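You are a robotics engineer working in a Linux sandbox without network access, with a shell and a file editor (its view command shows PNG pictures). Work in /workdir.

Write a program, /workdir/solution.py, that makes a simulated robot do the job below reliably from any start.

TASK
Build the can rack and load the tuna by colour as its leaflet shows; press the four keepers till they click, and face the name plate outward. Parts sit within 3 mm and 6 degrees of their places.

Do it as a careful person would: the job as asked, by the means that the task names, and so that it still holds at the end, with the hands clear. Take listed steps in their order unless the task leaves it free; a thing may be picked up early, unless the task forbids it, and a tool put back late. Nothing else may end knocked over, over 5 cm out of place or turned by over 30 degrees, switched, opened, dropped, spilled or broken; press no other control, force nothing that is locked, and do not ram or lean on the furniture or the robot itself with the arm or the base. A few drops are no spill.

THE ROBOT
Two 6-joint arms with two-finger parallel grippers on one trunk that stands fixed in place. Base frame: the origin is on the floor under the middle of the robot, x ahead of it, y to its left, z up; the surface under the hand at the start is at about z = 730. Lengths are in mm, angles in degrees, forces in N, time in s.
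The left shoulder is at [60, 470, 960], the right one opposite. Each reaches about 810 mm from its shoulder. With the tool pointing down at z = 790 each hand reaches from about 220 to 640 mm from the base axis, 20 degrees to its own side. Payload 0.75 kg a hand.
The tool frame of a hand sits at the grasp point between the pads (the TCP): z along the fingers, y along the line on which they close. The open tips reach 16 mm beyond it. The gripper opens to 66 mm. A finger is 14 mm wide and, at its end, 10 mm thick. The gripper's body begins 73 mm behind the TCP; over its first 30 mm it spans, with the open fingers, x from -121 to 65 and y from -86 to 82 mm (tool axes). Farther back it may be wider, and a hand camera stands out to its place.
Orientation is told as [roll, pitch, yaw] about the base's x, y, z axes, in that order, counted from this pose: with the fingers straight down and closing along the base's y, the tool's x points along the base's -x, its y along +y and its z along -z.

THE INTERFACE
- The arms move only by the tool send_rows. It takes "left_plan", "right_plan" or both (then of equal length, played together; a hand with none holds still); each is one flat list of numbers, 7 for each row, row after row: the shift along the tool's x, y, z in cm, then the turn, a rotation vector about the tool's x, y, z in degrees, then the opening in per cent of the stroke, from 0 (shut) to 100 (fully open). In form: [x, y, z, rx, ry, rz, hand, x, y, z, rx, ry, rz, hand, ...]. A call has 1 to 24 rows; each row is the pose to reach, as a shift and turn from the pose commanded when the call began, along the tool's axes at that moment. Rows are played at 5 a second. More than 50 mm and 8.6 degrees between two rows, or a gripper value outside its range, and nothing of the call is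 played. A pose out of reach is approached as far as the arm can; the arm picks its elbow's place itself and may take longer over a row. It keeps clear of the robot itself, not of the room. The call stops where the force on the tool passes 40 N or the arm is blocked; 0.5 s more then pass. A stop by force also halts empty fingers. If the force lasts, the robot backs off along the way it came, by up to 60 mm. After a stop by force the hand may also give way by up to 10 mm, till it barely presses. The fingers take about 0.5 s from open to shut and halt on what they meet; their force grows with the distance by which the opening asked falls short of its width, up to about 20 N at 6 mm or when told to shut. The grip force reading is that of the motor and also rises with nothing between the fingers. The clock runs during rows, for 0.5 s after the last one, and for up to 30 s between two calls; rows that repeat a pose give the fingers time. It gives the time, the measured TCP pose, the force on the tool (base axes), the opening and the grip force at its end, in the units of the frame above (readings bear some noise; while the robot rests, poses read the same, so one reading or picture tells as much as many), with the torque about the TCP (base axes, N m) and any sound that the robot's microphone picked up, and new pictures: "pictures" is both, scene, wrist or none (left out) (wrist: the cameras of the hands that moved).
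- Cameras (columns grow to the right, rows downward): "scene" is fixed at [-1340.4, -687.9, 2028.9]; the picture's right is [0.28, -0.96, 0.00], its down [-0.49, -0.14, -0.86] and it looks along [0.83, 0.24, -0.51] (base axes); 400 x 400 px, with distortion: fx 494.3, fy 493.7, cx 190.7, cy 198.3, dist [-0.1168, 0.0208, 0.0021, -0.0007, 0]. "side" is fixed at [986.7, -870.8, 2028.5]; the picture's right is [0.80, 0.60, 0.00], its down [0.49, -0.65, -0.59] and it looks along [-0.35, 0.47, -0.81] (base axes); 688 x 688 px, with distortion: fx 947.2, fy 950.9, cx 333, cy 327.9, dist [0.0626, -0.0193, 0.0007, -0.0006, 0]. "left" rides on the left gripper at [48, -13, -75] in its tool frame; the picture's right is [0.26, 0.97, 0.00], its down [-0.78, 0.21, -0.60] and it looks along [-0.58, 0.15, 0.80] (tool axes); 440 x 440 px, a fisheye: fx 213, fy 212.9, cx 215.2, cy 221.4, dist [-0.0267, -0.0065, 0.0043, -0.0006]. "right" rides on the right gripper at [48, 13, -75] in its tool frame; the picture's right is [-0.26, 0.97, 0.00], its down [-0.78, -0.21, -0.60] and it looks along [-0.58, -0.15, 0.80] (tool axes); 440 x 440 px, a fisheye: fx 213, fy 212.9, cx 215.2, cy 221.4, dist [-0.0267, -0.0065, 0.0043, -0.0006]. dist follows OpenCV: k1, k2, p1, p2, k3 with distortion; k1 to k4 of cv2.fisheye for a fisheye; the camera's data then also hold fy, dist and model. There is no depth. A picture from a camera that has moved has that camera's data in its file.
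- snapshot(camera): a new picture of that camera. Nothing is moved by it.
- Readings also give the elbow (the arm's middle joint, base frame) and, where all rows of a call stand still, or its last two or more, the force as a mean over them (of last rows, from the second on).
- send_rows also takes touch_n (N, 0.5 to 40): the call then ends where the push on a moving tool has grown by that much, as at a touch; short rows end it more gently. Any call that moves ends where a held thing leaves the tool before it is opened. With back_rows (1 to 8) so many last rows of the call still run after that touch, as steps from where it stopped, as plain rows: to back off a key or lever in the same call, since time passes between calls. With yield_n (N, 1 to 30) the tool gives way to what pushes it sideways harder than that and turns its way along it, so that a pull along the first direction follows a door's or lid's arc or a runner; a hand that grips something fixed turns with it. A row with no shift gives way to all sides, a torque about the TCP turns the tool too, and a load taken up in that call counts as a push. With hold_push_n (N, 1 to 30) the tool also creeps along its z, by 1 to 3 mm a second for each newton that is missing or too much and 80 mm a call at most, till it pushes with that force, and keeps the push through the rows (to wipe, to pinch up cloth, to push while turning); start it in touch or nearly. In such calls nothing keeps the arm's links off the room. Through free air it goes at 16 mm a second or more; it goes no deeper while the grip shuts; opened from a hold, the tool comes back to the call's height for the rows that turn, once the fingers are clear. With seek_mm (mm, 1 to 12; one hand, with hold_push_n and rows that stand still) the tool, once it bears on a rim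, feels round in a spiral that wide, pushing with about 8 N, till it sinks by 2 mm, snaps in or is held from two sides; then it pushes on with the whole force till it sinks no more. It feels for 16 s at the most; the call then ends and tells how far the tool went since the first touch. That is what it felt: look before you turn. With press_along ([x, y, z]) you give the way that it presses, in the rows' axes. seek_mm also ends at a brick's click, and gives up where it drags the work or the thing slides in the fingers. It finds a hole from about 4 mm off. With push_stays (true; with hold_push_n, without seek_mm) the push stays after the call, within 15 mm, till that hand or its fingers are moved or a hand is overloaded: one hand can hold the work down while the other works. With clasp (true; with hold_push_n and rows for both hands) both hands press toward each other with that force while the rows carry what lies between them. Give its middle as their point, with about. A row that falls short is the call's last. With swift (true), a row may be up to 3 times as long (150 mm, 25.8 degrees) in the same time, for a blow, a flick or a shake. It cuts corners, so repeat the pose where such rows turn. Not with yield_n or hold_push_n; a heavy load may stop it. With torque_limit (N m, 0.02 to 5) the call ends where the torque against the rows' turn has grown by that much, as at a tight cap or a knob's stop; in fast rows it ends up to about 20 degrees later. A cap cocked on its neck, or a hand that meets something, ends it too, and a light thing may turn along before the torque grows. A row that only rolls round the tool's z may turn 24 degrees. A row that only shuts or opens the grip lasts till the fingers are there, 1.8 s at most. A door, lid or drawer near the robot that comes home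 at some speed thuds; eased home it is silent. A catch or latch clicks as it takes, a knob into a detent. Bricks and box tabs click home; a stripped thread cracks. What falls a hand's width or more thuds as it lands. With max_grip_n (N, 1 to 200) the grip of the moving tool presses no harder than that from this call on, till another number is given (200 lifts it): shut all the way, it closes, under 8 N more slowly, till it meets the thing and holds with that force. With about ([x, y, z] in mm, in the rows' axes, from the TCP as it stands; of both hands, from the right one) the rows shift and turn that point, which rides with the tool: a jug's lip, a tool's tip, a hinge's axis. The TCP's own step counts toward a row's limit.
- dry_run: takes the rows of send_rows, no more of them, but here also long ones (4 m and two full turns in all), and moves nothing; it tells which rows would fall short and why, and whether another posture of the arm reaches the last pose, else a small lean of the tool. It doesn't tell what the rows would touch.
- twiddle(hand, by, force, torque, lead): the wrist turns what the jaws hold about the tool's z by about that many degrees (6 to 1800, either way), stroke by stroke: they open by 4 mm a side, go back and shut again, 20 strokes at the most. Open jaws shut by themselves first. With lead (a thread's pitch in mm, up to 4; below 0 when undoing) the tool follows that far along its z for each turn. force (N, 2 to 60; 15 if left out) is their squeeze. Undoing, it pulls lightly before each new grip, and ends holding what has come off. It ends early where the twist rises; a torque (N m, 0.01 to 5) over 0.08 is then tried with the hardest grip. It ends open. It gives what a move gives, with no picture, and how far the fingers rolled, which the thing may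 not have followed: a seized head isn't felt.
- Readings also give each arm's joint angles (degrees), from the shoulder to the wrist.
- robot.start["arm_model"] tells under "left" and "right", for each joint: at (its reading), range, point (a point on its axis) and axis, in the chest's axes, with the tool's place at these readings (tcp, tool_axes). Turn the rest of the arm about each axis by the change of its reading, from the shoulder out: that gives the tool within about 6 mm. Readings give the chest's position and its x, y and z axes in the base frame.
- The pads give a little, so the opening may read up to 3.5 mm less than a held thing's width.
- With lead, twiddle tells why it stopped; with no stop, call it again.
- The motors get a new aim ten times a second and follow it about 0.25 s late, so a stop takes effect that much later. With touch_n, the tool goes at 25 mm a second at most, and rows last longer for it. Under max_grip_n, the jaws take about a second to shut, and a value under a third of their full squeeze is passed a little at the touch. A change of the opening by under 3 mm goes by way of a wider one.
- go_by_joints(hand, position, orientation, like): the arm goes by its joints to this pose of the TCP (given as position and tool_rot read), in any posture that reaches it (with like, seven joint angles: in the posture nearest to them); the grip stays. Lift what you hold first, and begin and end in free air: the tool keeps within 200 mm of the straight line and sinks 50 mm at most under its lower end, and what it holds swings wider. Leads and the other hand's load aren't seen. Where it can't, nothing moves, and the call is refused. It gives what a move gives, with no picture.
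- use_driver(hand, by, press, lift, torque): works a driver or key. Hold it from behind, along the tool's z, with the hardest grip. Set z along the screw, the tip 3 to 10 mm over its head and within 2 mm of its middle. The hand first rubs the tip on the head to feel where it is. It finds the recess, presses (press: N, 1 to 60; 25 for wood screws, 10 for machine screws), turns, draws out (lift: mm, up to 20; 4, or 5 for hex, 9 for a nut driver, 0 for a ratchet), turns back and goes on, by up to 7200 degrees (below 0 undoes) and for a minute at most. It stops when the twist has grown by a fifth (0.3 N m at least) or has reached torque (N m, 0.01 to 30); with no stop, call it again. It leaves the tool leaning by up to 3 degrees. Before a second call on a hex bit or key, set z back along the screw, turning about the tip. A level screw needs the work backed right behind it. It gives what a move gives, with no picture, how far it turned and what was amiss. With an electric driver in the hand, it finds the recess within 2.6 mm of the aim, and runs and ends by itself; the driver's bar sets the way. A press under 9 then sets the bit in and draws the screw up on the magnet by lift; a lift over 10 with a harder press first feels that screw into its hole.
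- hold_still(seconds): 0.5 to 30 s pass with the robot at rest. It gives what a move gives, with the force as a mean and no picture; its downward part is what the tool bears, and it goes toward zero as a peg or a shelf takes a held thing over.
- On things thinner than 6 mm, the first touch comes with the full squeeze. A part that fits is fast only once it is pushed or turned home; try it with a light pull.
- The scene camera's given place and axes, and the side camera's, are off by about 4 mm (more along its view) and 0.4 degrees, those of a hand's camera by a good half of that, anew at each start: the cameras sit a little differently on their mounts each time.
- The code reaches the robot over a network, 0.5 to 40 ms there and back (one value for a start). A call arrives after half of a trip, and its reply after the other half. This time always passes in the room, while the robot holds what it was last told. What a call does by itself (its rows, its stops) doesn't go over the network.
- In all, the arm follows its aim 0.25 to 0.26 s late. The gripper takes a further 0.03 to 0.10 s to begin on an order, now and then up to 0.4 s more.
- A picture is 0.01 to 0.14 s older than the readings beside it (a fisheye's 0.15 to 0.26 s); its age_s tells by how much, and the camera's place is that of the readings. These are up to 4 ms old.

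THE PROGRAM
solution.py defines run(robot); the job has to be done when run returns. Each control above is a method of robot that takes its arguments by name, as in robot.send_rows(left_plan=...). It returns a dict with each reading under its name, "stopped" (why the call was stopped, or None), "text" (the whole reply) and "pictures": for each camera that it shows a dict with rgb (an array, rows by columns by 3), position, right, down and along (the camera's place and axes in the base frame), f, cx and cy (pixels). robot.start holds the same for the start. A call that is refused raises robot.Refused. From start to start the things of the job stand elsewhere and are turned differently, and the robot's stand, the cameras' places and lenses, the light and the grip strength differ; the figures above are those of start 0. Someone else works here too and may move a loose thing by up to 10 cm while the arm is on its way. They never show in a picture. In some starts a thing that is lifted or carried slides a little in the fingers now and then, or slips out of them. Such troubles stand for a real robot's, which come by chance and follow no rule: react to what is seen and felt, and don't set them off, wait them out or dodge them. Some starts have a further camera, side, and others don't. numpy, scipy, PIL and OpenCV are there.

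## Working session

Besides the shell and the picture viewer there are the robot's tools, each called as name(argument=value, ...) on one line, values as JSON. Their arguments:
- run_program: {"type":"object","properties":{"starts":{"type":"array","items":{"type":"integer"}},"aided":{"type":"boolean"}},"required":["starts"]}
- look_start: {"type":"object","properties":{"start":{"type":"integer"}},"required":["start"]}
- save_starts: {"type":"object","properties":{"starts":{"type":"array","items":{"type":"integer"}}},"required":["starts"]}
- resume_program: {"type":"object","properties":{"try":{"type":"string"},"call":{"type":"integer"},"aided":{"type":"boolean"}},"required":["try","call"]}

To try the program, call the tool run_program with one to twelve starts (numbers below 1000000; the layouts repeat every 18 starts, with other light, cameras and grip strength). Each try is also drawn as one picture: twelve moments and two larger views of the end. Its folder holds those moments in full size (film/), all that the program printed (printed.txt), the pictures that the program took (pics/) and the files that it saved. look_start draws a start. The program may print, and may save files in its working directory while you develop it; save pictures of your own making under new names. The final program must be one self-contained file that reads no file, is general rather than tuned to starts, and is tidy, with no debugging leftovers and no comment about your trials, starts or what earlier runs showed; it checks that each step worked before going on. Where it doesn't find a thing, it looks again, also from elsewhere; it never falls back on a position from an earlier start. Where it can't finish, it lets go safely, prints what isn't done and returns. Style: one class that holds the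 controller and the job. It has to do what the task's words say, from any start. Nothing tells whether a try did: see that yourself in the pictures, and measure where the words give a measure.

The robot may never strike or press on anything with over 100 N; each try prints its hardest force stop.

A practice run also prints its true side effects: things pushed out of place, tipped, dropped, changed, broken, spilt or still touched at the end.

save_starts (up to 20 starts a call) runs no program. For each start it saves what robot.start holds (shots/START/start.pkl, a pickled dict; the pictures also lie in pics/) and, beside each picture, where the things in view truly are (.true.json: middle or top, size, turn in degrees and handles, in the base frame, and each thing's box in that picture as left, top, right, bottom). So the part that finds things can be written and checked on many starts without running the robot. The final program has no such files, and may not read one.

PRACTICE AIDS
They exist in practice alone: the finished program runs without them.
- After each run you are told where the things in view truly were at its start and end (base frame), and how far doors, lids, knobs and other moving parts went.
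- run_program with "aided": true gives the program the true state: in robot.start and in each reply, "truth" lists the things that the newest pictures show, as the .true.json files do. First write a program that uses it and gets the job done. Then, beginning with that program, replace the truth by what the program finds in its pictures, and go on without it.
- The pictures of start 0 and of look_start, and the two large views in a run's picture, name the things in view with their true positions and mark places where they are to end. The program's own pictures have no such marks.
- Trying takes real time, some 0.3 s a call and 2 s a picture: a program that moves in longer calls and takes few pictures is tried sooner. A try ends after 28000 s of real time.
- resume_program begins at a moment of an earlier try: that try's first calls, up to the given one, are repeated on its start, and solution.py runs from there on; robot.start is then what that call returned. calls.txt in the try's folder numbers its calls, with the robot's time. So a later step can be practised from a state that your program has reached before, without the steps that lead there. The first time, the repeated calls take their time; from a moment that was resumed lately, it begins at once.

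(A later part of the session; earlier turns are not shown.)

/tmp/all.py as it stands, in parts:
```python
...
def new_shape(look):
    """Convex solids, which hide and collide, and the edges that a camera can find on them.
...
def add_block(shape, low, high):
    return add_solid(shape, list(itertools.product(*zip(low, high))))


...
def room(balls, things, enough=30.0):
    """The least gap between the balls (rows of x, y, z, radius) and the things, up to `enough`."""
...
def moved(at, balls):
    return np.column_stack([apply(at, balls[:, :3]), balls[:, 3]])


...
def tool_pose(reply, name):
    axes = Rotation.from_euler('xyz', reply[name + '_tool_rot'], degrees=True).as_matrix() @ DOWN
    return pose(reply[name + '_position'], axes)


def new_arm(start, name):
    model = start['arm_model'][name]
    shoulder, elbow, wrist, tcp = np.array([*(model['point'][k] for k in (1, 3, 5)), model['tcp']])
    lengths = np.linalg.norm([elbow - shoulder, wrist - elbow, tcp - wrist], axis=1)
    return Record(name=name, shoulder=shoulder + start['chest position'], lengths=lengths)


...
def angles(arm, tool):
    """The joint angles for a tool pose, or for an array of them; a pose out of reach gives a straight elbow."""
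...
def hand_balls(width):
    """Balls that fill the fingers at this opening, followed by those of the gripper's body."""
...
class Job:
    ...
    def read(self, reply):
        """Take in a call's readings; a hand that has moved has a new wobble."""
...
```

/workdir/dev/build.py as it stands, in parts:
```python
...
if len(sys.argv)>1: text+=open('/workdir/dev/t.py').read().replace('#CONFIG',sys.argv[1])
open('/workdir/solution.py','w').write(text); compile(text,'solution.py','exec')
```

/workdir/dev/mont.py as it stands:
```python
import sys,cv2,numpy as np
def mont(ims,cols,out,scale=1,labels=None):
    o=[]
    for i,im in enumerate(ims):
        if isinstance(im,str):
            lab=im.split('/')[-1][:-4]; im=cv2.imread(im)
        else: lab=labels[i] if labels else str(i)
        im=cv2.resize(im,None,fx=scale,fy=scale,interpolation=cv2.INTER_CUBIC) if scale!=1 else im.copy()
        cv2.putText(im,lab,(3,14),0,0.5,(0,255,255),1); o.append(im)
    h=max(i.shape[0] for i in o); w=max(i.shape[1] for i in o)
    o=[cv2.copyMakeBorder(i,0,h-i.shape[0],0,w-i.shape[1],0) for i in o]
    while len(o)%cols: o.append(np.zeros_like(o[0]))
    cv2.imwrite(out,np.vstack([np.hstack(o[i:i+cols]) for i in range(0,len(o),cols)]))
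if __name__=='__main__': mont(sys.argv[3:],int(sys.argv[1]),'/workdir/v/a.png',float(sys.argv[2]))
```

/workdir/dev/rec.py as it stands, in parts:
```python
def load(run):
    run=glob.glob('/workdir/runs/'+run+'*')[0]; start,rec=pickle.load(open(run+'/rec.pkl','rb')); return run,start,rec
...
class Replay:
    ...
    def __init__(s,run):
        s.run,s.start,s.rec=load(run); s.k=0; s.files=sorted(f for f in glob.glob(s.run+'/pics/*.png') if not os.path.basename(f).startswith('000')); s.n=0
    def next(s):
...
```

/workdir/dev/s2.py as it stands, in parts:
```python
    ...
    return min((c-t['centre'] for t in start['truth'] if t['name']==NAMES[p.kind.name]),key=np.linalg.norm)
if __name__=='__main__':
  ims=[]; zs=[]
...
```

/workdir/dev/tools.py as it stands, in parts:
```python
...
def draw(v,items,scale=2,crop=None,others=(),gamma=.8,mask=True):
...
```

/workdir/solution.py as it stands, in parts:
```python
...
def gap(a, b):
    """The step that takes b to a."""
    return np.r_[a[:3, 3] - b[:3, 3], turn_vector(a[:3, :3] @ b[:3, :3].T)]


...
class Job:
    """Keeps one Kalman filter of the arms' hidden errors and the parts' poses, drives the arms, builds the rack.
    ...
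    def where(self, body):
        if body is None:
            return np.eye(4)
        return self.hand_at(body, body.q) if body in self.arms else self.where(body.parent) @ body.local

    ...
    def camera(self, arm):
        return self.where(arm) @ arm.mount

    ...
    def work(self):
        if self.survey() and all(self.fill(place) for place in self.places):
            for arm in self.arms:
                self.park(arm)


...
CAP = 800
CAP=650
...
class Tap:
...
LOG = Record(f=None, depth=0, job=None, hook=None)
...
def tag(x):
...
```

View /workdir/v/a.png

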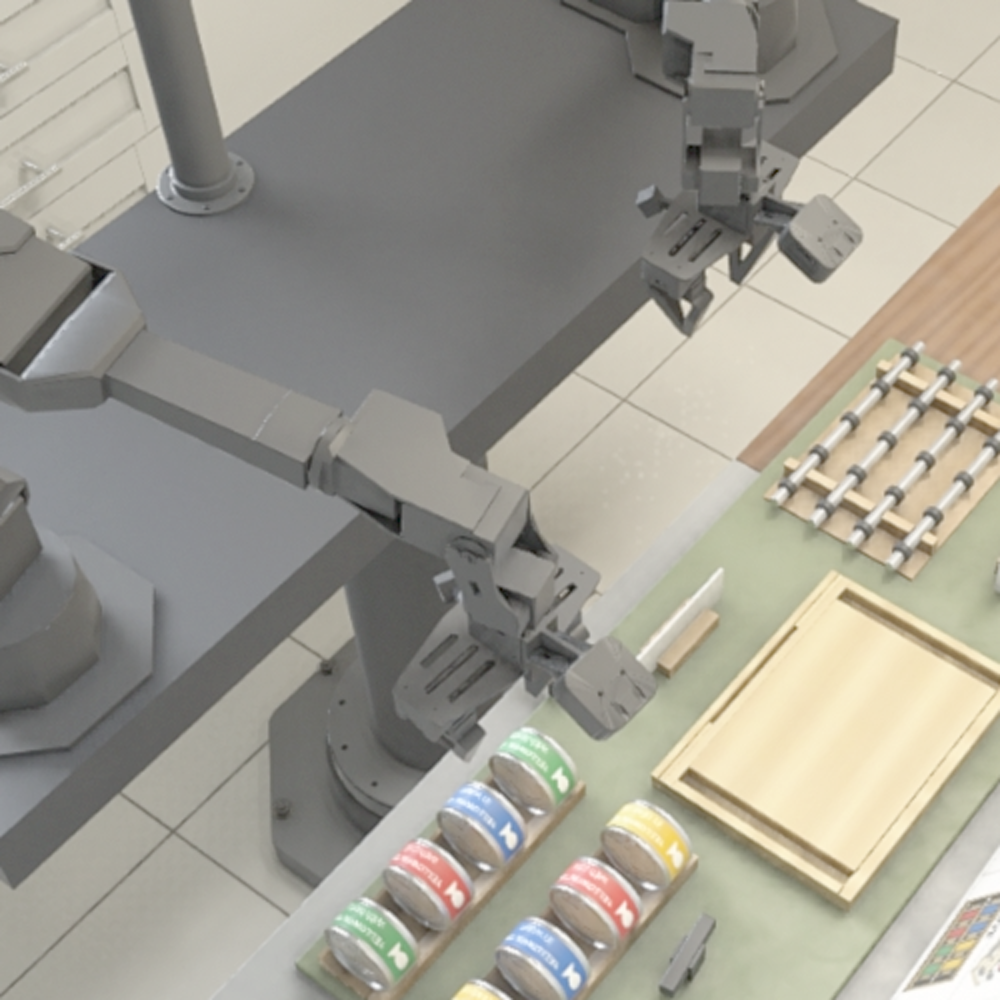

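```bash
cd /workdir; cat > dev/b2.py <<'E'
exec(open('/workdir/dev/tools.py').read()); exec(open('/workdir/dev/rec.py').read())
plat=[(add_block(new_shape(''),(-240,-600,780),(175,600,840)),np.eye(4))]
for run in sorted(glob.glob('runs/01[12]_*')):
    _,start,rec=load(run[5:]); arms={n:new_arm(start,n) for n in ('left','right')}
    for k,(name,kw,r) in enumerate(rec):
        if name!='send_rows': continue
        n='left' if 'left_plan' in kw else 'right'; T=tool_pose(r,n); d=room(moved(T,hand_balls(30)),plat,300)
        body='body' in r['text']
        if (body and k<335) or d<70: print(run[5:],k+1,n,T[:3,3].round(),angles(arms[n],T).round(),'gap %.0f'%d,'BODY' if body else '')
E
python dev/b2.py | head -60; python - <<'E'
import pickle
s,rec=pickle.load(open('/workdir/runs/012_start7/rec.pkl','rb'))
print(rec[189][2]['text']); print(rec[189][2].keys())
print(s['arm_model']['right'])
E
```

```text
011_start1 43 right [343. -50. 965.] [  68.   31.  115. -141.   60. -109.] gap 64 
011_start1 71 right [ 451. -112.  831.] [ 59.  49.  93. -96.  49. -45.] gap 52 
011_start1 135 left [445.  18. 845.] [-67.  62.  69.  92.  63. -37.] gap 34 
011_start1 158 left [419.  19. 816.] [-67.  59.  73.  79.  53. -30.] gap 42 
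011_start1 160 left [307. 246. 812.] [-42.  25. 113.  -1.  40.  51.] gap 44 
011_start1 162 left [306. 250. 786.] [-42.  29. 115.  -1.  36.  51.] gap 43 
011_start1 163 left [307. 248. 787.] [-42.  29. 114.  -0.  36.  50.] gap 44 
011_start1 164 left [305. 250. 785.] [-42.  29. 114.  -1.  36.  51.] gap 43 
011_start1 166 left [305. 252. 766.] [-42.  33. 115.  -0.  32.  50.] gap 42 
011_start1 167 left [306. 250. 766.] [-42.  33. 114.  -0.  32.  50.] gap 43 
011_start1 169 left [307. 249. 766.] [-42.  33. 114.   0.  32.  49.] gap 44 
011_start1 170 left [307. 248. 794.] [-42.  28. 114.   0.  37.  50.] gap 44 
011_start1 180 left [421. -34. 790.] [-66.  68.  50.  52.  53.  -4.] gap 63 
011_start1 182 left [421. -34. 790.] [-66.  68.  50.  52.  53.  -4.] gap 63 
011_start1 183 left [421. -34. 790.] [-66.  68.  50.  52.  53.  -4.] gap 63 
011_start1 184 left [383. -34. 825.] [-70.  61.  57.  52.  56.  -6.] gap 67 
011_start1 194 right [ 305. -476.  822.] [ -1.   9. 135.  -2.  30.  -1.] gap 50 
011_start1 384 left [268. 222. 914.] [-67.  11. 113.  32.  59.  36.] gap 68 
011_start1 405 left [268. 223. 915.] [-66.  11. 113.  32.  59.  36.] gap 68 
011_start1 426 left [268. 223. 914.] [-66.  11. 113.  32.  59.  36.] gap 68 
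011_start1 447 left [267. 222. 912.] [-67.  11. 113.  32.  59.  36.] gap 67 
011_start1 468 left [268. 223. 915.] [-66.  11. 113.  32.  59.  36.] gap 68 
011_start1 489 left [268. 222. 915.] [-66.  11. 113.  32.  60.  36.] gap 68 
011_start1 510 left [270. 224. 915.] [-66.  11. 113.  32.  59.  37.] gap 70 
011_start1 531 left [268. 224. 913.] [-66.  11. 113.  32.  59.  37.] gap 68 
011_start1 552 left [268. 222. 913.] [-66.  11. 113.  32.  59.  37.] gap 69 
011_start1 573 left [268. 222. 912.] [-66.  11. 113.  32.  59.  36.] gap 68 
011_start1 594 left [267. 224. 913.] [-66.  11. 114.  32.  59.  36.] gap 67 
012_start0 265 right [ 337. -211.  822.] [ 60.  28. 122. -82.  35. -19.] gap -6 BODY
012_start0 266 right [ 337. -211.  822.] [ 60.  28. 122. -82.  35. -19.] gap -6 BODY
012_start0 268 right [ 346. -213.  803.] [ 59.  32. 121. -87.  34. -15.] gap -10 
012_start0 269 right [ 349. -210.  804.] [ 59.  32. 120. -87.  34. -15.] gap -7 
012_start0 270 right [ 349. -209.  803.] [ 59.  32. 120. -87.  34. -15.] gap -7 
012_start0 272 right [ 364. -215.  782.] [ 56.  37. 119. -93.  33. -10.] gap 8 
012_start0 273 right [ 364. -208.  783.] [ 56.  37. 118. -93.  33. -11.] gap 8 
012_start0 274 right [ 364. -207.  784.] [ 57.  37. 118. -93.  33. -12.] gap 7 
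012_start0 276 right [ 364. -207.  784.] [ 57.  37. 118. -94.  34. -10.] gap 7 
012_start0 277 right [ 364. -205.  783.] [ 57.  37. 118. -94.  34. -11.] gap 7 
012_start0 278 right [ 363. -205.  782.] [ 57.  37. 118. -94.  34. -11.] gap 6 
012_start0 279 right [ 362. -205.  781.] [ 57.  37. 118. -94.  34. -11.] gap 5 
012_start0 280 right [ 363. -205.  783.] [ 57.  37. 118. -94.  34. -11.] gap 6 
012_start0 281 right [ 355. -225.  834.] [ 57.  26. 118. -70.  37.  -0.] gap 34 
012_start0 311 right [ 320. -213.  783.] [ 54.  33. 111. -30.  35. -97.] gap 1 
012_start0 313 right [ 324. -213.  775.] [ 54.  34. 111. -34.  33. -93.] gap 1 BODY
012_start0 314 right [ 324. -213.  775.] [ 54.  35. 111. -34.  33. -93.] gap 1 BODY
012_start0 315 right [ 323. -214.  775.] [ 54.  35. 111. -34.  33. -93.] gap 1 BODY
012_start0 317 right [ 323. -214.  775.] [ 54.  35. 111. -34.  33. -93.] gap 1 BODY
012_start0 318 right [ 323. -214.  774.] [ 54.  35. 111. -34.  33. -93.] gap 1 BODY
012_start0 319 right [ 323. -214.  774.] [ 54.  35. 111. -34.  33. -93.] gap 1 BODY
012_start0 321 right [ 323. -214.  774.] [ 54.  35. 111. -34.  33. -93.] gap 1 BODY
012_start0 322 right [ 323. -214.  774.] [ 54.  35. 111. -34.  33. -93.] gap 1 BODY
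012_start0 323 right [ 323. -214.  774.] [ 54.  35. 111. -34.  33. -93.] gap 1 BODY
012_start0 324 right [ 323. -214.  774.] [ 54.  35. 111. -34.  33. -93.] gap 1 
012_start0 325 right [ 323. -214.  774.] [ 54.  35. 111. -34.  33. -93.] gap 1 
012_start0 326 right [ 323. -214.  774.] [ 54.  35. 111. -34.  33. -93.] gap 1 BODY
012_start0 327 right [ 323. -214.  774.] [ 54.  35. 111. -34.  33. -93.] gap 1 BODY
012_start0 339 right [ 334. -211.  811.] [  51.   30.  107.  -22.   40. -106.] gap 33 
012_start0 340 right [ 334. -212.  797.] [  51.   33.  106.  -22.   40. -106.] gap 21 
012_start0 342 right [ 342. -213.  773.] [  50.   38.  104.  -23.   39. -103.] gap 17 
012_start0 343 right [ 344. -212.  774.] [  50.   38.  103.  -23.   40. -103.] gap 18 
time: 501.9
left_position: [399.5, 400.8, 1009.2]
left_tool_rot: [-0.2, 0.1, -1.0]
left_wrist_force: [3.8, -0.4, 0.4]
left_ft_torque: [0.02, -0.05, -0.06]
left_width: 21.8
left_grip_force: 0.0
left_joint angles: [11.4, -1.6, 0.0, 101.7, 0.2, 80.0, 10.3]
left_elbow: [112.0, 459.8, 1261.5]
right_position: [295.7, -168.1, 809.6]
right_tool_rot: [-26.5, 26.9, 115.2]
right_wrist_force: [0.4, 1.4, 2.3]
right_ft_torque: [0.0, 0.03, -0.12]
right_width: 33.8
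right_grip_force: 0.0
right_joint angles: [70.3, 24.3, 0.0, 118.7, -52.8, 49.2, -11.2]
right_elbow: [119.4, -301.1, 1206.5]
right hand out of reach, approached as far as the arm can: row 17 (row 17: the arm would meet the robot's body; short by 2.0 mm and 4.0 degrees)
right joints allow a turn about the tool's z of: [10.0, 0.0]
chest position: [0.0, -0.1, 960.1]
chest axes: [[1.0, 0.0, 0.0], [0.0, 1.0, 0.0], [0.0, 0.0, 1.0]]
dict_keys(['stopped', 'text', 'time', 'left_position', 'left_tool_rot', 'left_wrist_force', 'left_ft_torque', 'left_width', 'left_grip_force', 'left_joint angles', 'left_elbow', 'right_position', 'right_tool_rot', 'right_wrist_force', 'right_ft_torque', 'right_width', 'right_grip_force', 'right_joint angles', 'right_elbow', 'right hand out of reach, approached as far as the arm can', "right joints allow a turn about the tool's z of", 'chest position', 'chest axes', 'pictures'])
{'at': [18.01, 8.52, 0.0, 81.36, -0.05, 91.35, 17.89], 'range': [[-175.0, 175.0], [-104.0, 70.0], [0.0, 0.0], [2.0, 178.0], [-175.0, 175.0], [-105.0, 126.0], [-175.0, 175.0]], 'point': [[60.0, -470.0, -48.1], [60.0, -470.0, 0.0], [60.0, -470.0, 0.0], [158.3, -438.0, 287.9], [348.5, -376.2, 288.3], [443.6, -345.3, 288.5], [441.5, -346.1, 183.8]], 'axis': [[0.0, 0.0, 1.0], [-0.3091, 0.951, 0.0], [0.0, 0.0, 0.0], [-0.3091, 0.951, 0.0], [0.951, 0.3091, 0.0021], [-0.3091, 0.951, -0.0009], [-0.0202, -0.0075, -0.9998]], 'slides': [False, False, False, False, False, False, False], 'tcp': [439.6, -346.8, 88.8], 'tool_axes': [[-0.9998, -0.0011, 0.0194], [-0.0012, 1.0, -0.0075], [-0.0194, -0.0075, -0.9998]]}Exception ignored on flushing sys.stdout:
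BrokenPipeError: [Errno 32] Broken pipe
```

```bash
cd /workdir; python dev/lg.py 012_start12 100 175 -h; cat runs/012_start12/printed.txt | head -30
```

```text
100/34 grab rod26 R(0 25 0) c3.0 p16 -> True width 8.6
104/35 check R rod26 0.59 held (0.1 -0.4 -0.2 0.6 0 0.0)
104/35 plan -> [R(0 25 -1) c0 p, R(0 25 -1) c2.2 p22]
104/35 put rod26 #2rod R(0 25 -1) c2.2 p22
107/36 check R rod26 0.68 held (0.2 -0.2 -0.4 0.4 0 0.0) @(0.4 1.1 31.4)(-0.5 0 0.1)
109/37 check R rod26 0.67 held (0.2 0 -0.4 0.3 0 0.0) @(0.3 -0.7 15.5)(-0.1 0 -0.4)
110/37 seat R [2] left (1.8 -1.2 -0.2)F(-7 -6 3) push 0
111/38 check R rod26 0.68 held (0.2 0.1 -0.4 0.1 0 0.0) @(1.9 -1.2 -0.1)(0.2 0 -0.1)
115/39 check R rod26 0.71 @(2.6 -1.2 -0.5)(0.1 0 -0.9)
115/39 judge R rod26 OK
115/39 fill #3rod
115/39 plan -> [L(0 25 0) c3.6 p6, L(0 25 0) c2.5 p22]
115/39 pick L(0 25 0) c3.6 p6
117/40 check L rod21 0.69
120/41 check L rod21 0.68
123/42 check L rod21 0.57
124/42 grab rod21 L(0 25 0) c3.6 p6 -> True width 8.9
126/43 check L rod21 0.77 held (0 0.4 -0.4 0.5 0 0.4)
126/43 plan -> [L(-0 24 -1) c0 p, L(-0 24 -1) c2.6 p22]
126/43 put rod21 #3rod L(-0 24 -1) c2.6 p22
130/44 check L rod21 0.79 held (0 0.1 -0.5 0.6 0 0.3) @(-1.6 0.2 34.9)(-0.4 0 0.1)
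132/45 check L rod21 0.74 held (0 0 -0.5 0.5 0 0.3) @(-1.8 -0.2 17.7)(-0.1 0 -0.2)
133/45 seat L [2] left (0.5 -1.4 1.7)F(-3 3 2) push 0
134/46 check L rod21 0.74 held (0 -0.1 -0.5 0.4 0 0.2) @(0.4 -1.5 1.5)(-0.4 0 0.0)
138/47 check L rod21 -> False share 0.74 @(0.8 -1.9 1.5)(-0.5 0 0.1)
142/48 judge L rod21 REJECTED
142/48 plan -> [R(0 25 0) c2.0 p22, R(0 25 0) c1.8 p22]
142/48 pick R(0 25 0) c2.0 p22
144/49 check R rod21 0.75 @(48.5 -0.6 0.1)(0 0 -0.5)
146/50 check R rod21 0.73 @(48.6 -0.7 0.1)(0.1 0 -0.4)
148/51 check R rod21 0.76 @(48.7 -0.8 -0.1)(0.1 0 -0.4)
149/51 grab rod21 R(0 25 0) c2.0 p22 -> True width 8.8
151/52 check R rod21 0.76 held (-0.1 -0.9 -0.7 0.2 0 -0.1) @(48.7 -2.8 31.0)(0.5 0 -0.2)
151/52 plan -> [R(-0 25 -1) c0 p, R(-0 25 -1) c1.8 p22]
151/52 put rod21 #3rod R(-0 25 -1) c1.8 p22
153/53 check R rod21 0.68 held (-0.1 -0.9 -0.5 0.3 0 0) @(0.2 2.2 34.6)(0.4 0 0.1) MISSrod26
155/54 check R rod21 0.65 held (-0.1 -0.8 -0.5 0.2 0 0) @(0.7 -0.2 16.3)(0.2 0 -0.2) MISSrod26
156/54 seat R [2] left (3.8 0 5.5)F(-3 -1 5) push 0
157/55 check R rod21 0.66 held (-0.1 -0.7 -0.8 2.1 0.1 1.5) @(3.8 0.3 7.1)(3.0 0 -0.8) MISSrod26
159/56 check R rod21 0.60 held (-0.2 -0.9 -0.6 3.1 0.4 1.1) @(-1.6 1.8 19.9)(0.9 0 0.6) MISSrod26
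161/57 check R rod21 0.76 held (-0.2 -1.1 -0.4 3.4 0.7 0.8) @(-1.9 1.8 18.7)(0.3 0 0.4) MISSrod26
163/58 check R rod21 0.74 held (-0.1 -1.1 -0.4 3.5 0.8 0.6) @(-0.1 1.7 17.2)(0.1 0 0) MISSrod26
164/58 seat R [2] left (2.3 1.2 5.5)F(-1 1 6) push 0
165/59 check R rod21 0.54 held (-0.1 -0.5 -0.9 4.7 0.8 0.7) @(2.0 1.6 6.8)(1.9 0 -0.2) MISSrod26
167/60 check R rod21 0.65 held (-0.1 -0.6 -1.0 5.9 0.8 0.6) @(-0.1 2.4 15.0)(0.9 0 0.6) MISSrod26
169/61 check R rod21 0.67 held (-0.1 -0.7 -0.9 6.4 0.9 0.4) @(0.1 -1.7 15.7)(0.3 0 0.3) MISSrod26
170/61 seat R [2] left (0.6 1.5 5.1)F(-6 -5 5) push 0
171/62 check R rod21 0.51 held (-0.1 -0.3 -1.2 7.2 0.9 0.6) @(0.6 1.3 6.4)(1.5 0 -0.1) MISSrod26
173/63 check R rod21 0.59 held (-0.1 -0.3 -1.4 8.0 0.9 0.4) @(-0.5 2.3 16.4)(0.6 0 0.3) MISSrod26
174/63 seat R [2] left (-0.3 2.8 5.1)F(-2 -1 8) push 0
175/64 check R rod21 0.61 held (0 -0.2 -1.6 8.8 0.9 0.4) @(-0.6 3.5 6.4)(1.4 0 0.4) MISSrod26
done 3 636 cpu 269 wall 2051
```

```bash
cd /workdir; cat > dev/ob.py <<'E'
# python dev/ob.py RUN [maxcall]: replays a run with its own solution.py and stores every observe() in obs.pkl
import sys,glob,os,pickle
run=glob.glob('/workdir/runs/'+sys.argv[1]+'*')[0]; top=int(sys.argv[2]) if len(sys.argv)>2 else 9999
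exec(open(run+'/solution.py').read()); run_=glob.glob('/workdir/runs/'+sys.argv[1]+'*')[0]
exec(open('/workdir/dev/rec.py').read()); os.chdir('/tmp'); CAP=top
LOG.f=open('/tmp/log_%s.txt'%sys.argv[1],'w'); tap=Tap(Replay(sys.argv[1])); job=Job(tap); LOG.job=job
OBS=[]; VIEWS={}; _fit=fit_shape; _pic=Job.picture; cur=Record(part=None)
def fit_shape(view,shape,at,cov,others=()):
    f=_fit(view,shape,at,cov,others)
    if cur.part: OBS.append(Record(pic=tap.pics,call=len(tap.rec),tag=tag(cur.part),shape=shape,at=at,cov=cov,others=others,fit=Record(**vars(f))))
    return f
_ob=Job.observe
def observe(s,view,part):
    cur.part=part; o=_ob(s,view,part); cur.part=None; return o
Job.observe=observe
def picture(s,arm):
    v=_pic(s,arm); VIEWS[tap.pics]=Record(focal=v.focal,centre=v.centre,dist=v.dist,free=np.packbits(v.free),balance=arm.balance,camera=s.camera(arm),name=arm.name,parts=[(tag(p),p.shape,s.where(p)) for p in s.parts]); return v
Job.picture=picture
try: job.work()
except Exception as e: print(repr(e))
pickle.dump((OBS,VIEWS),open(run_+'/obs.pkl','wb')); print(len(OBS),len(VIEWS))
E
cat > dev/vo.py <<'E'
# python dev/vo.py RUN pic[:tag] ... : draws the recorded fits (expected magenta, fitted red) into v/a.png
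exec(open('/workdir/dev/tools.py').read())
def getobs(name):
    run=glob.glob('/workdir/runs/'+name+'*')[0]; OBS,V=pickle.load(open(run+'/obs.pkl','rb'))
    files=sorted(f for f in glob.glob(run+'/pics/*.png') if not os.path.basename(f).startswith('000'))
    def view(n):
        d=V[n]; rgb=cv2.imread(files[n-1])[...,::-1].astype(np.float32)*d.balance
        return Record(rgb=rgb.astype(np.float32),focal=d.focal,centre=d.centre,dist=d.dist,free=np.unpackbits(d.free)[:440*440].reshape(440,440)>0,kept={},camera=d.camera,parts=d.parts)
    return OBS,view
if __name__=='__main__' and sys.argv[0].endswith('vo.py'):
    OBS,view=getobs(sys.argv[1]); ims=[]; sc=float(os.environ.get('S',1.5))
    for a in sys.argv[2:]:
        n,_,t=a.partition(':'); v=view(int(n)); v.rgb=v.rgb.clip(0,255); os_=[o for o in OBS if o.pic==int(n) and o.tag.startswith(t)]
        for o in os_: print(n,o.tag,'share %.2f seen %.0f merit %.2f'%(o.fit.share,o.fit.seen,o.fit.merit),gap(o.fit.at,o.at).round(1),'sig',np.sqrt(np.diag(o.cov)).round(1))
        im=draw(v,[(os_[0].shape,os_[-1].fit.at),(os_[0].shape,os_[0].at)][:int(os.environ.get('K',2))] if os_ and t else [],sc,others=os_[0].others if os_ else (),mask=False)
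        cv2.putText(im,a,(5,18),0,.6,(255,255,255),2); ims.append(im)
    w=int(os.environ.get('W',2)); w=min(w,len(ims)); ims+=[ims[0]*0]*(-len(ims)%w)
    cv2.imwrite('/workdir/v/a.png',np.vstack([np.hstack(ims[k:k+w]) for k in range(0,len(ims),w)]))
E
export OMP_NUM_THREADS=1; (python dev/ob.py 012_start12 160 & python dev/ob.py 012_start0 650; wait); python dev/vo.py 012_start12 46:rod21 47:rod21 48:rod21 49:rod21
```

```text
RuntimeError('cap')
226 57
ValueError('a cannot be empty unless no samples are taken')
1973 228
46 rod21 share 0.74 seen 172 merit 0.74 [-0.  -0.1 -0.1  0.1  0.   0. ] sig [0.3 0.5 0.5 0.7 0.6 0.9]
47 rod21 share 0.20 seen 241 merit 0.19 [ 1.1 -1.4 -1.1  0.1  1.3 -0.8] sig [1.6 1.6 1.6 1.5 1.5 1.5]
47 rod21 share 0.19 seen 220 merit 0.19 [ 1.  -0.3 -2.6  0.2 -0.3  0.2] sig [2.7 3.  3.4 2.7 2.5 2.4]
47 rod21 share 0.27 seen 281 merit 0.25 [ 7.8  7.2 10.1  0.5 -1.1  0.8] sig [5.8 6.7 7.7 7.8 7.2 6.5]
48 rod21 share 0.31 seen 172 merit 0.30 [-11.6   3.1  -2.   -2.8  -3.1   4.7] sig [7.2 7.1 6.  6.9 7.  7.7]
48 rod21 share 0.40 seen 143 merit 0.33 [35.9  3.4 15.7 -3.  -2.   2.2] sig [7.8 7.6 6.4 7.2 7.3 8. ]
48 rod21 share 0.74 seen 132 merit 0.68 [40.1 -0.2 22.7 -0.1 -0.4  0.7] sig [10.1  9.9  8.3  9.6  9.8 10.7]
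49 rod21 share 0.75 seen 220 merit 0.74 [ 1.1 -0.3  2.8  0.3 -0.1 -0.2] sig [1.1 1.3 1.9 2.7 8.4 2.5]
```

View /workdir/v/a.png

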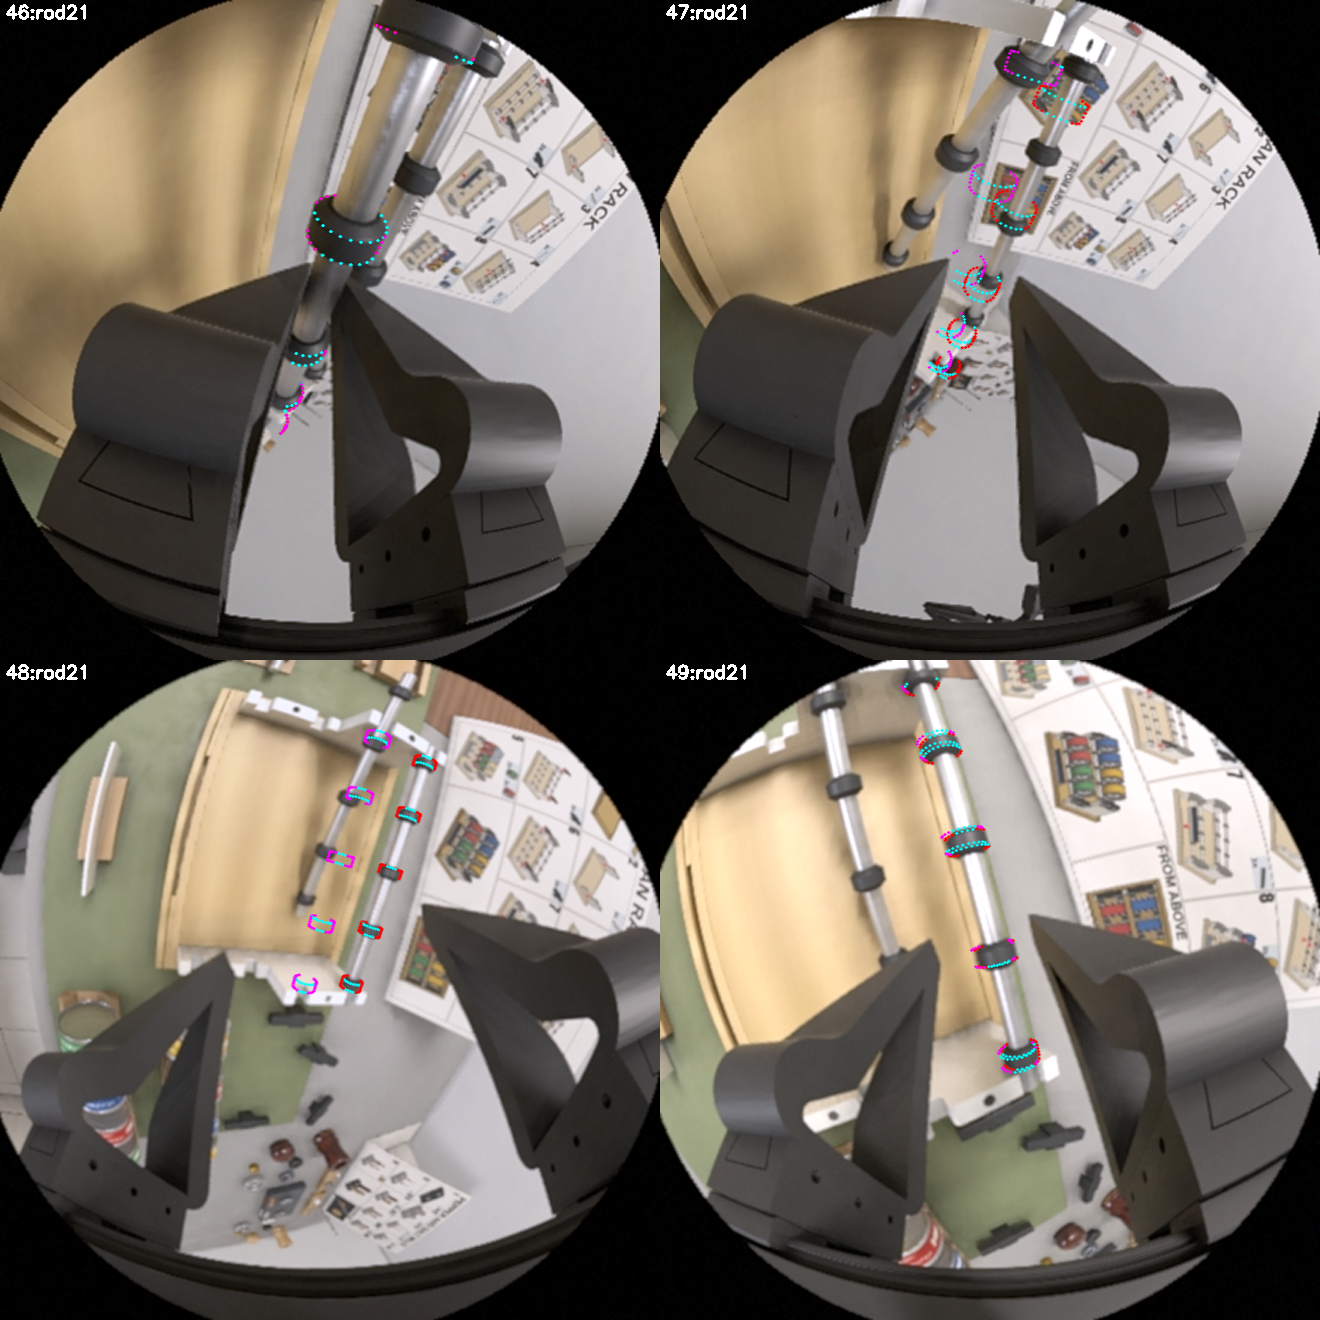

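```bash
cd /workdir; python dev/lg.py 012_start12 0 19; S=1.4 python dev/vo.py 012_start12 7:rod21 8:rod21 40:rod21 43:rod21
```

```text
5/1 look_over (-110, 0) 35 0 [rod, side, plate, can] False
7/2 disc plate -> [plate6] blue(419 -58 747)0.70
7/2 look_over (-60, -280) 10 0 [rod, side, can, ke] False
9/3 disc can -> [can12, can13] green(417 -432 779)0.84 green(418 -246 779)0.87
9/3 disc can -> [can7, can8, can9, can10] red(526 -308 779)1.00 blue(529 -370 779)0.99 red(417 -370 779)0.99 blue(417 -308 779)1.00 yellow(526 -246 77
9/3 disc ke -> [ke15] (692 -302 755)0.65 [9s cpu]
9/3 disc ke -> [ke14, ke15] (610 -424 753)0.61 (692 -302 755)0.65 [14s cpu]
9/3 look_over (-120, -430) 15 0 [rod, side, can, ke] False
11/4 disc can -> [can16] yellow(528 -431 779)0.86
11/4 disc ke -> [ke17, ke18] (434 -466 739)0.54 (498 -477 739)0.54
11/4 look_over (100, -420) 15 0 [rod, side, ke] False
13/5 disc ke -> [ke19, ke20] (644 -241 752)0.73 (738 -439 742)0.64
13/5 look_over (100, -210) 15 0 [rod, side, ke] False
15/6 look_over (100, 270) 15 0 [rod, side, ke] False
17/7 disc rod -> [rod21, rod22, rod23] (479 173 759)0.79 (519 223 759)0.78 (439 223 759)0.71
17/7 disc side -> [side24, side25] (606 223 746)0.87 (657 223 746)0.74
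17/7 look_over (-80, 280) 10 0 [rod, ke] False
19/8 disc rod -> [rod26] (401 223 759)0.75
19/8 fill #0side
19/8 plan -> [L(-63 0 20) c6.5 p22, R(14 0 42) c5.9 p16, R(14 0 42) c0.8 p22]
19/8 pick L(-63 0 20) c6.5 p22
7 rod21 share 0.79 seen 91 merit 0.79 [-0.  -0.  -0.1  0.1 -0.1  0. ] sig [8.  6.6 5.4 1.7 2.7 3.3]
8 rod21 share 0.51 seen 157 merit 0.51 [-0.1  0.  -0.2 -0.   0.   0.1] sig [0.9 1.4 1.3 1.5 1.  1.1]
40 rod21 share 0.69 seen 224 merit 0.69 [ 0.5 -0.3  0.5  0.6 -0.   0.2] sig [1.  1.2 1.2 1.  0.9 1.3]
43 rod21 share 0.77 seen 227 merit 0.77 [-0.3  0.7  0.1 -0.5 -0.4  0.1] sig [0.7 1.7 1.6 2.  1.1 1.1]
```

View /workdir/v/a.png

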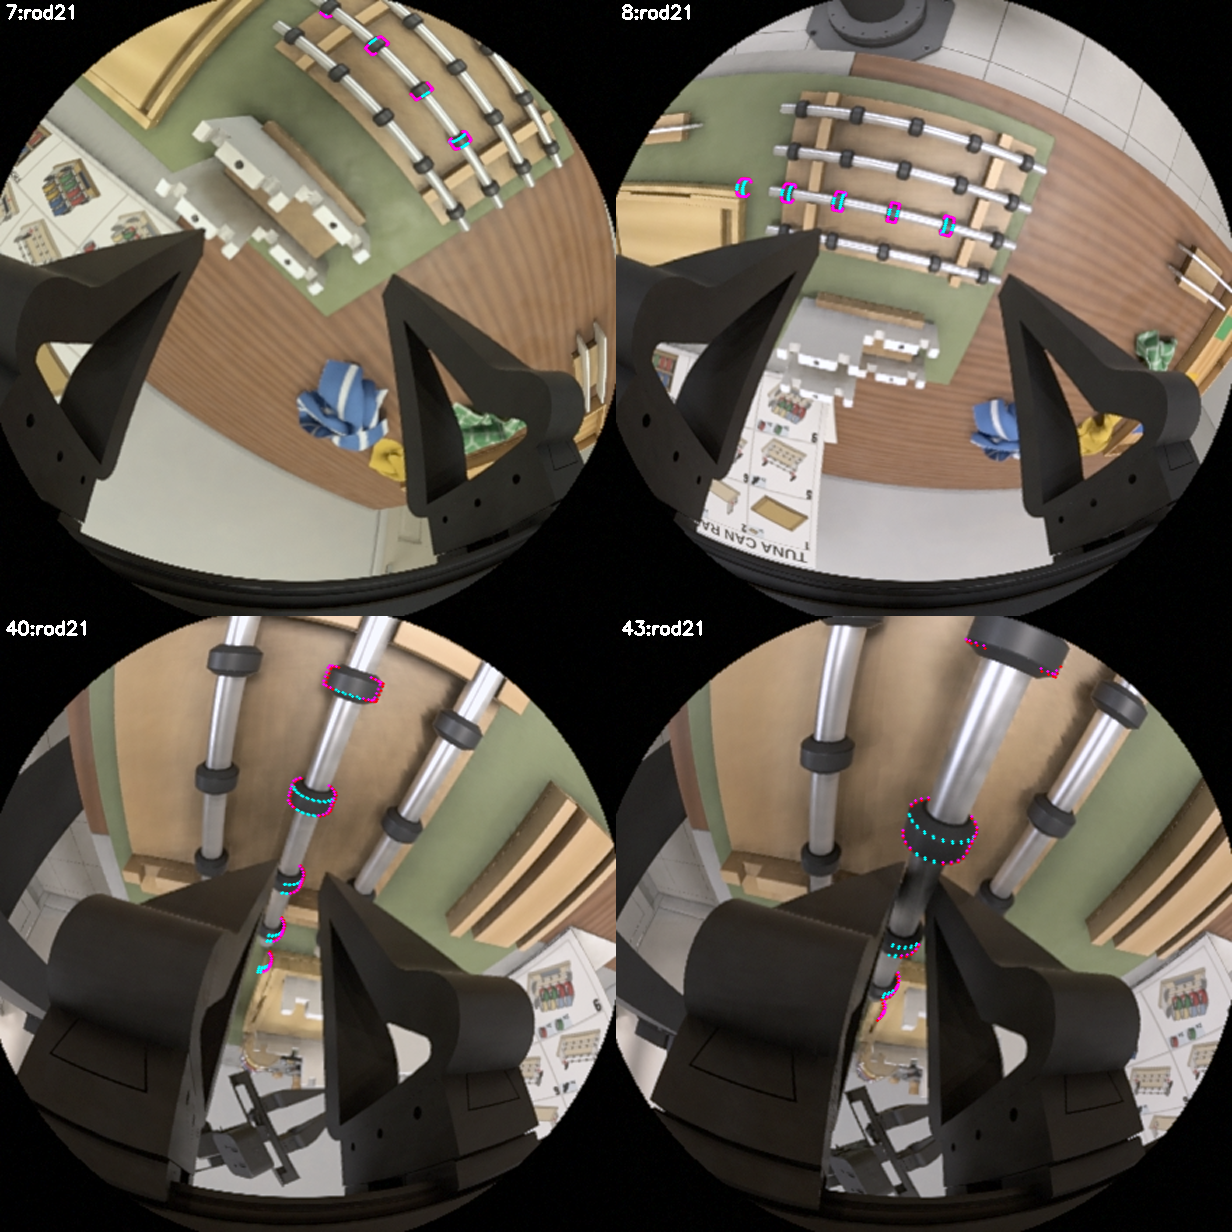

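```bash
cd /workdir; python dev/lg.py 012_start0 0 106 | grep -v 'look_over' | cut -c1-130
```

```text
7/2 disc ke -> [ke6] (377 -202 752)0.78 [8s cpu]
9/3 disc can -> [can12] green(422 -479 779)0.92
9/3 disc can -> [can7, can8, can9, can10] blue(531 -416 779)1.00 red(420 -417 779)1.00 red(529 -354 779)1.00 blue(420 -355 779)0.9
9/3 disc ke -> [ke13] (605 -339 753)0.75 [8s cpu]
11/4 disc can -> [can14] yellow(531 -478 779)0.88
11/4 disc ke -> [ke15, ke16, ke17, ke18] (502 -564 741)0.74 (552 -512 739)0.58 (437 -513 739)0.53 (507 -506 739)0.64
13/5 disc ke -> [ke19] (722 -435 741)0.75
17/7 disc rod -> [rod20, rod21, rod22] (522 177 758)0.82 (482 177 759)0.81 (442 177 759)0.74
17/7 disc side -> [side23, side24] (608 177 745)0.86 (660 177 745)0.79
19/8 disc rod -> [rod25] (402 177 759)0.80
25/11 disc can -> [can26] green(419 -294 778)1.00
39/18 fill #0side
39/18 plan -> [L(-39 0 30) c4.8 p22, R(39 0 70) c6.2 p16, R(39 0 70) c2.0 p22]
39/18 pick L(-39 0 30) c4.8 p22
42/19 check L side23 0.51
44/20 check L side23 -> False share 0.51
45/20 grab side23 L(-39 0 30) c4.8 p22 -> False width 34.1
45/20 inspect side23
47/21 forget side23
47/21 disc side -> [side27] (605 178 746)0.87
47/21 plan -> [L(-39 0 30) c7.7 p22, R(39 0 70) c6.1 p16, R(39 0 70) c2.0 p22]
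47/21 pick L(-39 0 30) c7.7 p22
49/22 check L side27 0.50
51/23 check L side27 -> False share 0.50
52/23 grab side27 L(-39 0 30) c7.7 p22 -> False width 34.0
52/23 inspect side27
54/24 forget side27
54/24 disc side -> [side28] (605 178 746)0.87
54/24 plan -> [L(-39 0 30) c10.7 p22, R(39 0 70) c6.1 p16, R(39 0 70) c2.0 p22]
54/24 pick L(-39 0 30) c10.7 p22
56/25 check L side28 0.52
58/26 check L side28 -> False share 0.52
59/26 grab side28 L(-39 0 30) c10.7 p22 -> False width 34.0
59/26 inspect side28
62/27 forget side28
62/27 disc side -> [side29] (605 178 746)0.85
62/27 plan -> [L(-63 0 20) c12.3 p6, R(39 0 70) c6.3 p16, R(39 0 70) c2.0 p22]
62/27 pick L(-63 0 20) c12.3 p6
65/28 check L side24 0.93
69/29 check L side24 0.47
73/29 grab side24 L(-63 0 20) c12.3 p6 -> True width 12.0
75/30 check L side24 0.85
75/30 plan -> [L(-71 -0 22) c0 p, R(39 0 70) c6.6 p16, R(39 0 70) c2.0 p22]
75/30 hand_over side24 R(39 0 70) c6.6 p16
80/31 check L side24 0.50
85/32 check R side24 0.61
87/33 check R side24 0.53
88/33 grab side24 R(39 0 70) c6.6 p16 -> True width 12.1
93/34 check R side24 0.58
93/34 plan -> [R(40 -0 70) c0 p, R(40 -0 70) c2.3 p22]
93/34 put side24 #0side R(40 -0 70) c2.3 p22
97/35 check R side24 0.86 @(0.6 -0.4 34.2)(0.3 -0.1 0)
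99/36 check R side24 0.89 @(-4.5 -1.7 18.9)(-0.1 2.9 0.4)
101/36 seat R [5] left (0.2 0.3 0.4)F(9 3 -0) push 4
102/37 check R side24 0.87 @(0.4 -0.2 -0.4)(-0.2 -0.2 -0.2)
106/38 check R side24 0.91 @(-0.2 -0.6 -0.1)(0 0.1 -0.2)
106/38 judge R side24 OK
106/38 fill #1side
106/38 plan -> [L(-39 0 30) c13.0 p22, L(-39 0 30) c13.2 p22]
106/38 pick L(-39 0 30) c13.0 p22
```

```bash
cd /workdir; S=1.4 python dev/vo.py 012_start0 19:side 20:side 29:side 31:side
```

```text
19 side23 share 0.40 seen 214 merit 0.40 [-0.9  0.9  0.2  0.1 -0.  -0. ] sig [1.2 1.3 1.1 0.4 0.4 0.5]
19 side23 share 0.51 seen 222 merit 0.50 [-1.7  0.1  2.2  0.7 -0.5 -0.3] sig [3.2 2.1 3.2 1.9 2.4 1.9]
20 side23 share 0.40 seen 387 merit 0.39 [ 0.3  0.2  0.4 -0.1 -0.3 -0.1] sig [1.  1.2 1.4 0.9 0.6 0.6]
20 side23 share 0.41 seen 422 merit 0.40 [-2.7 -0.1  0.3 -0.1 -2.7 -0. ] sig [3.1 2.  3.3 2.1 2.4 1.9]
20 side23 share 0.41 seen 430 merit 0.41 [-2.8  0.9  0.7 -1.  -2.8 -0. ] sig [7.5 4.3 7.7 6.5 8.3 6.3]
29 side24 share 0.47 seen 487 merit 0.46 [-0.9 -0.4  0.2 -0.   0.3  0.4] sig [0.8 0.8 0.7 0.4 0.5 0.4]
31 side24 share 0.26 seen 253 merit 0.26 [-0.3 -0.2  0.1 -0.1  0.1 -0. ] sig [0.5 0.8 1.7 1.2 0.5 0.3]
31 side24 share 0.43 seen 285 merit 0.43 [-1.3  0.8  3.5 -2.8 -0.6 -0.8] sig [2.6 4.3 7.8 5.9 1.8 1.5]
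31 side24 share 0.50 seen 327 merit 0.50 [-1.5  0.5  3.6 -2.5 -0.7 -1. ] sig [ 8.5 13.  25.4 20.2  6.   5.3]
```

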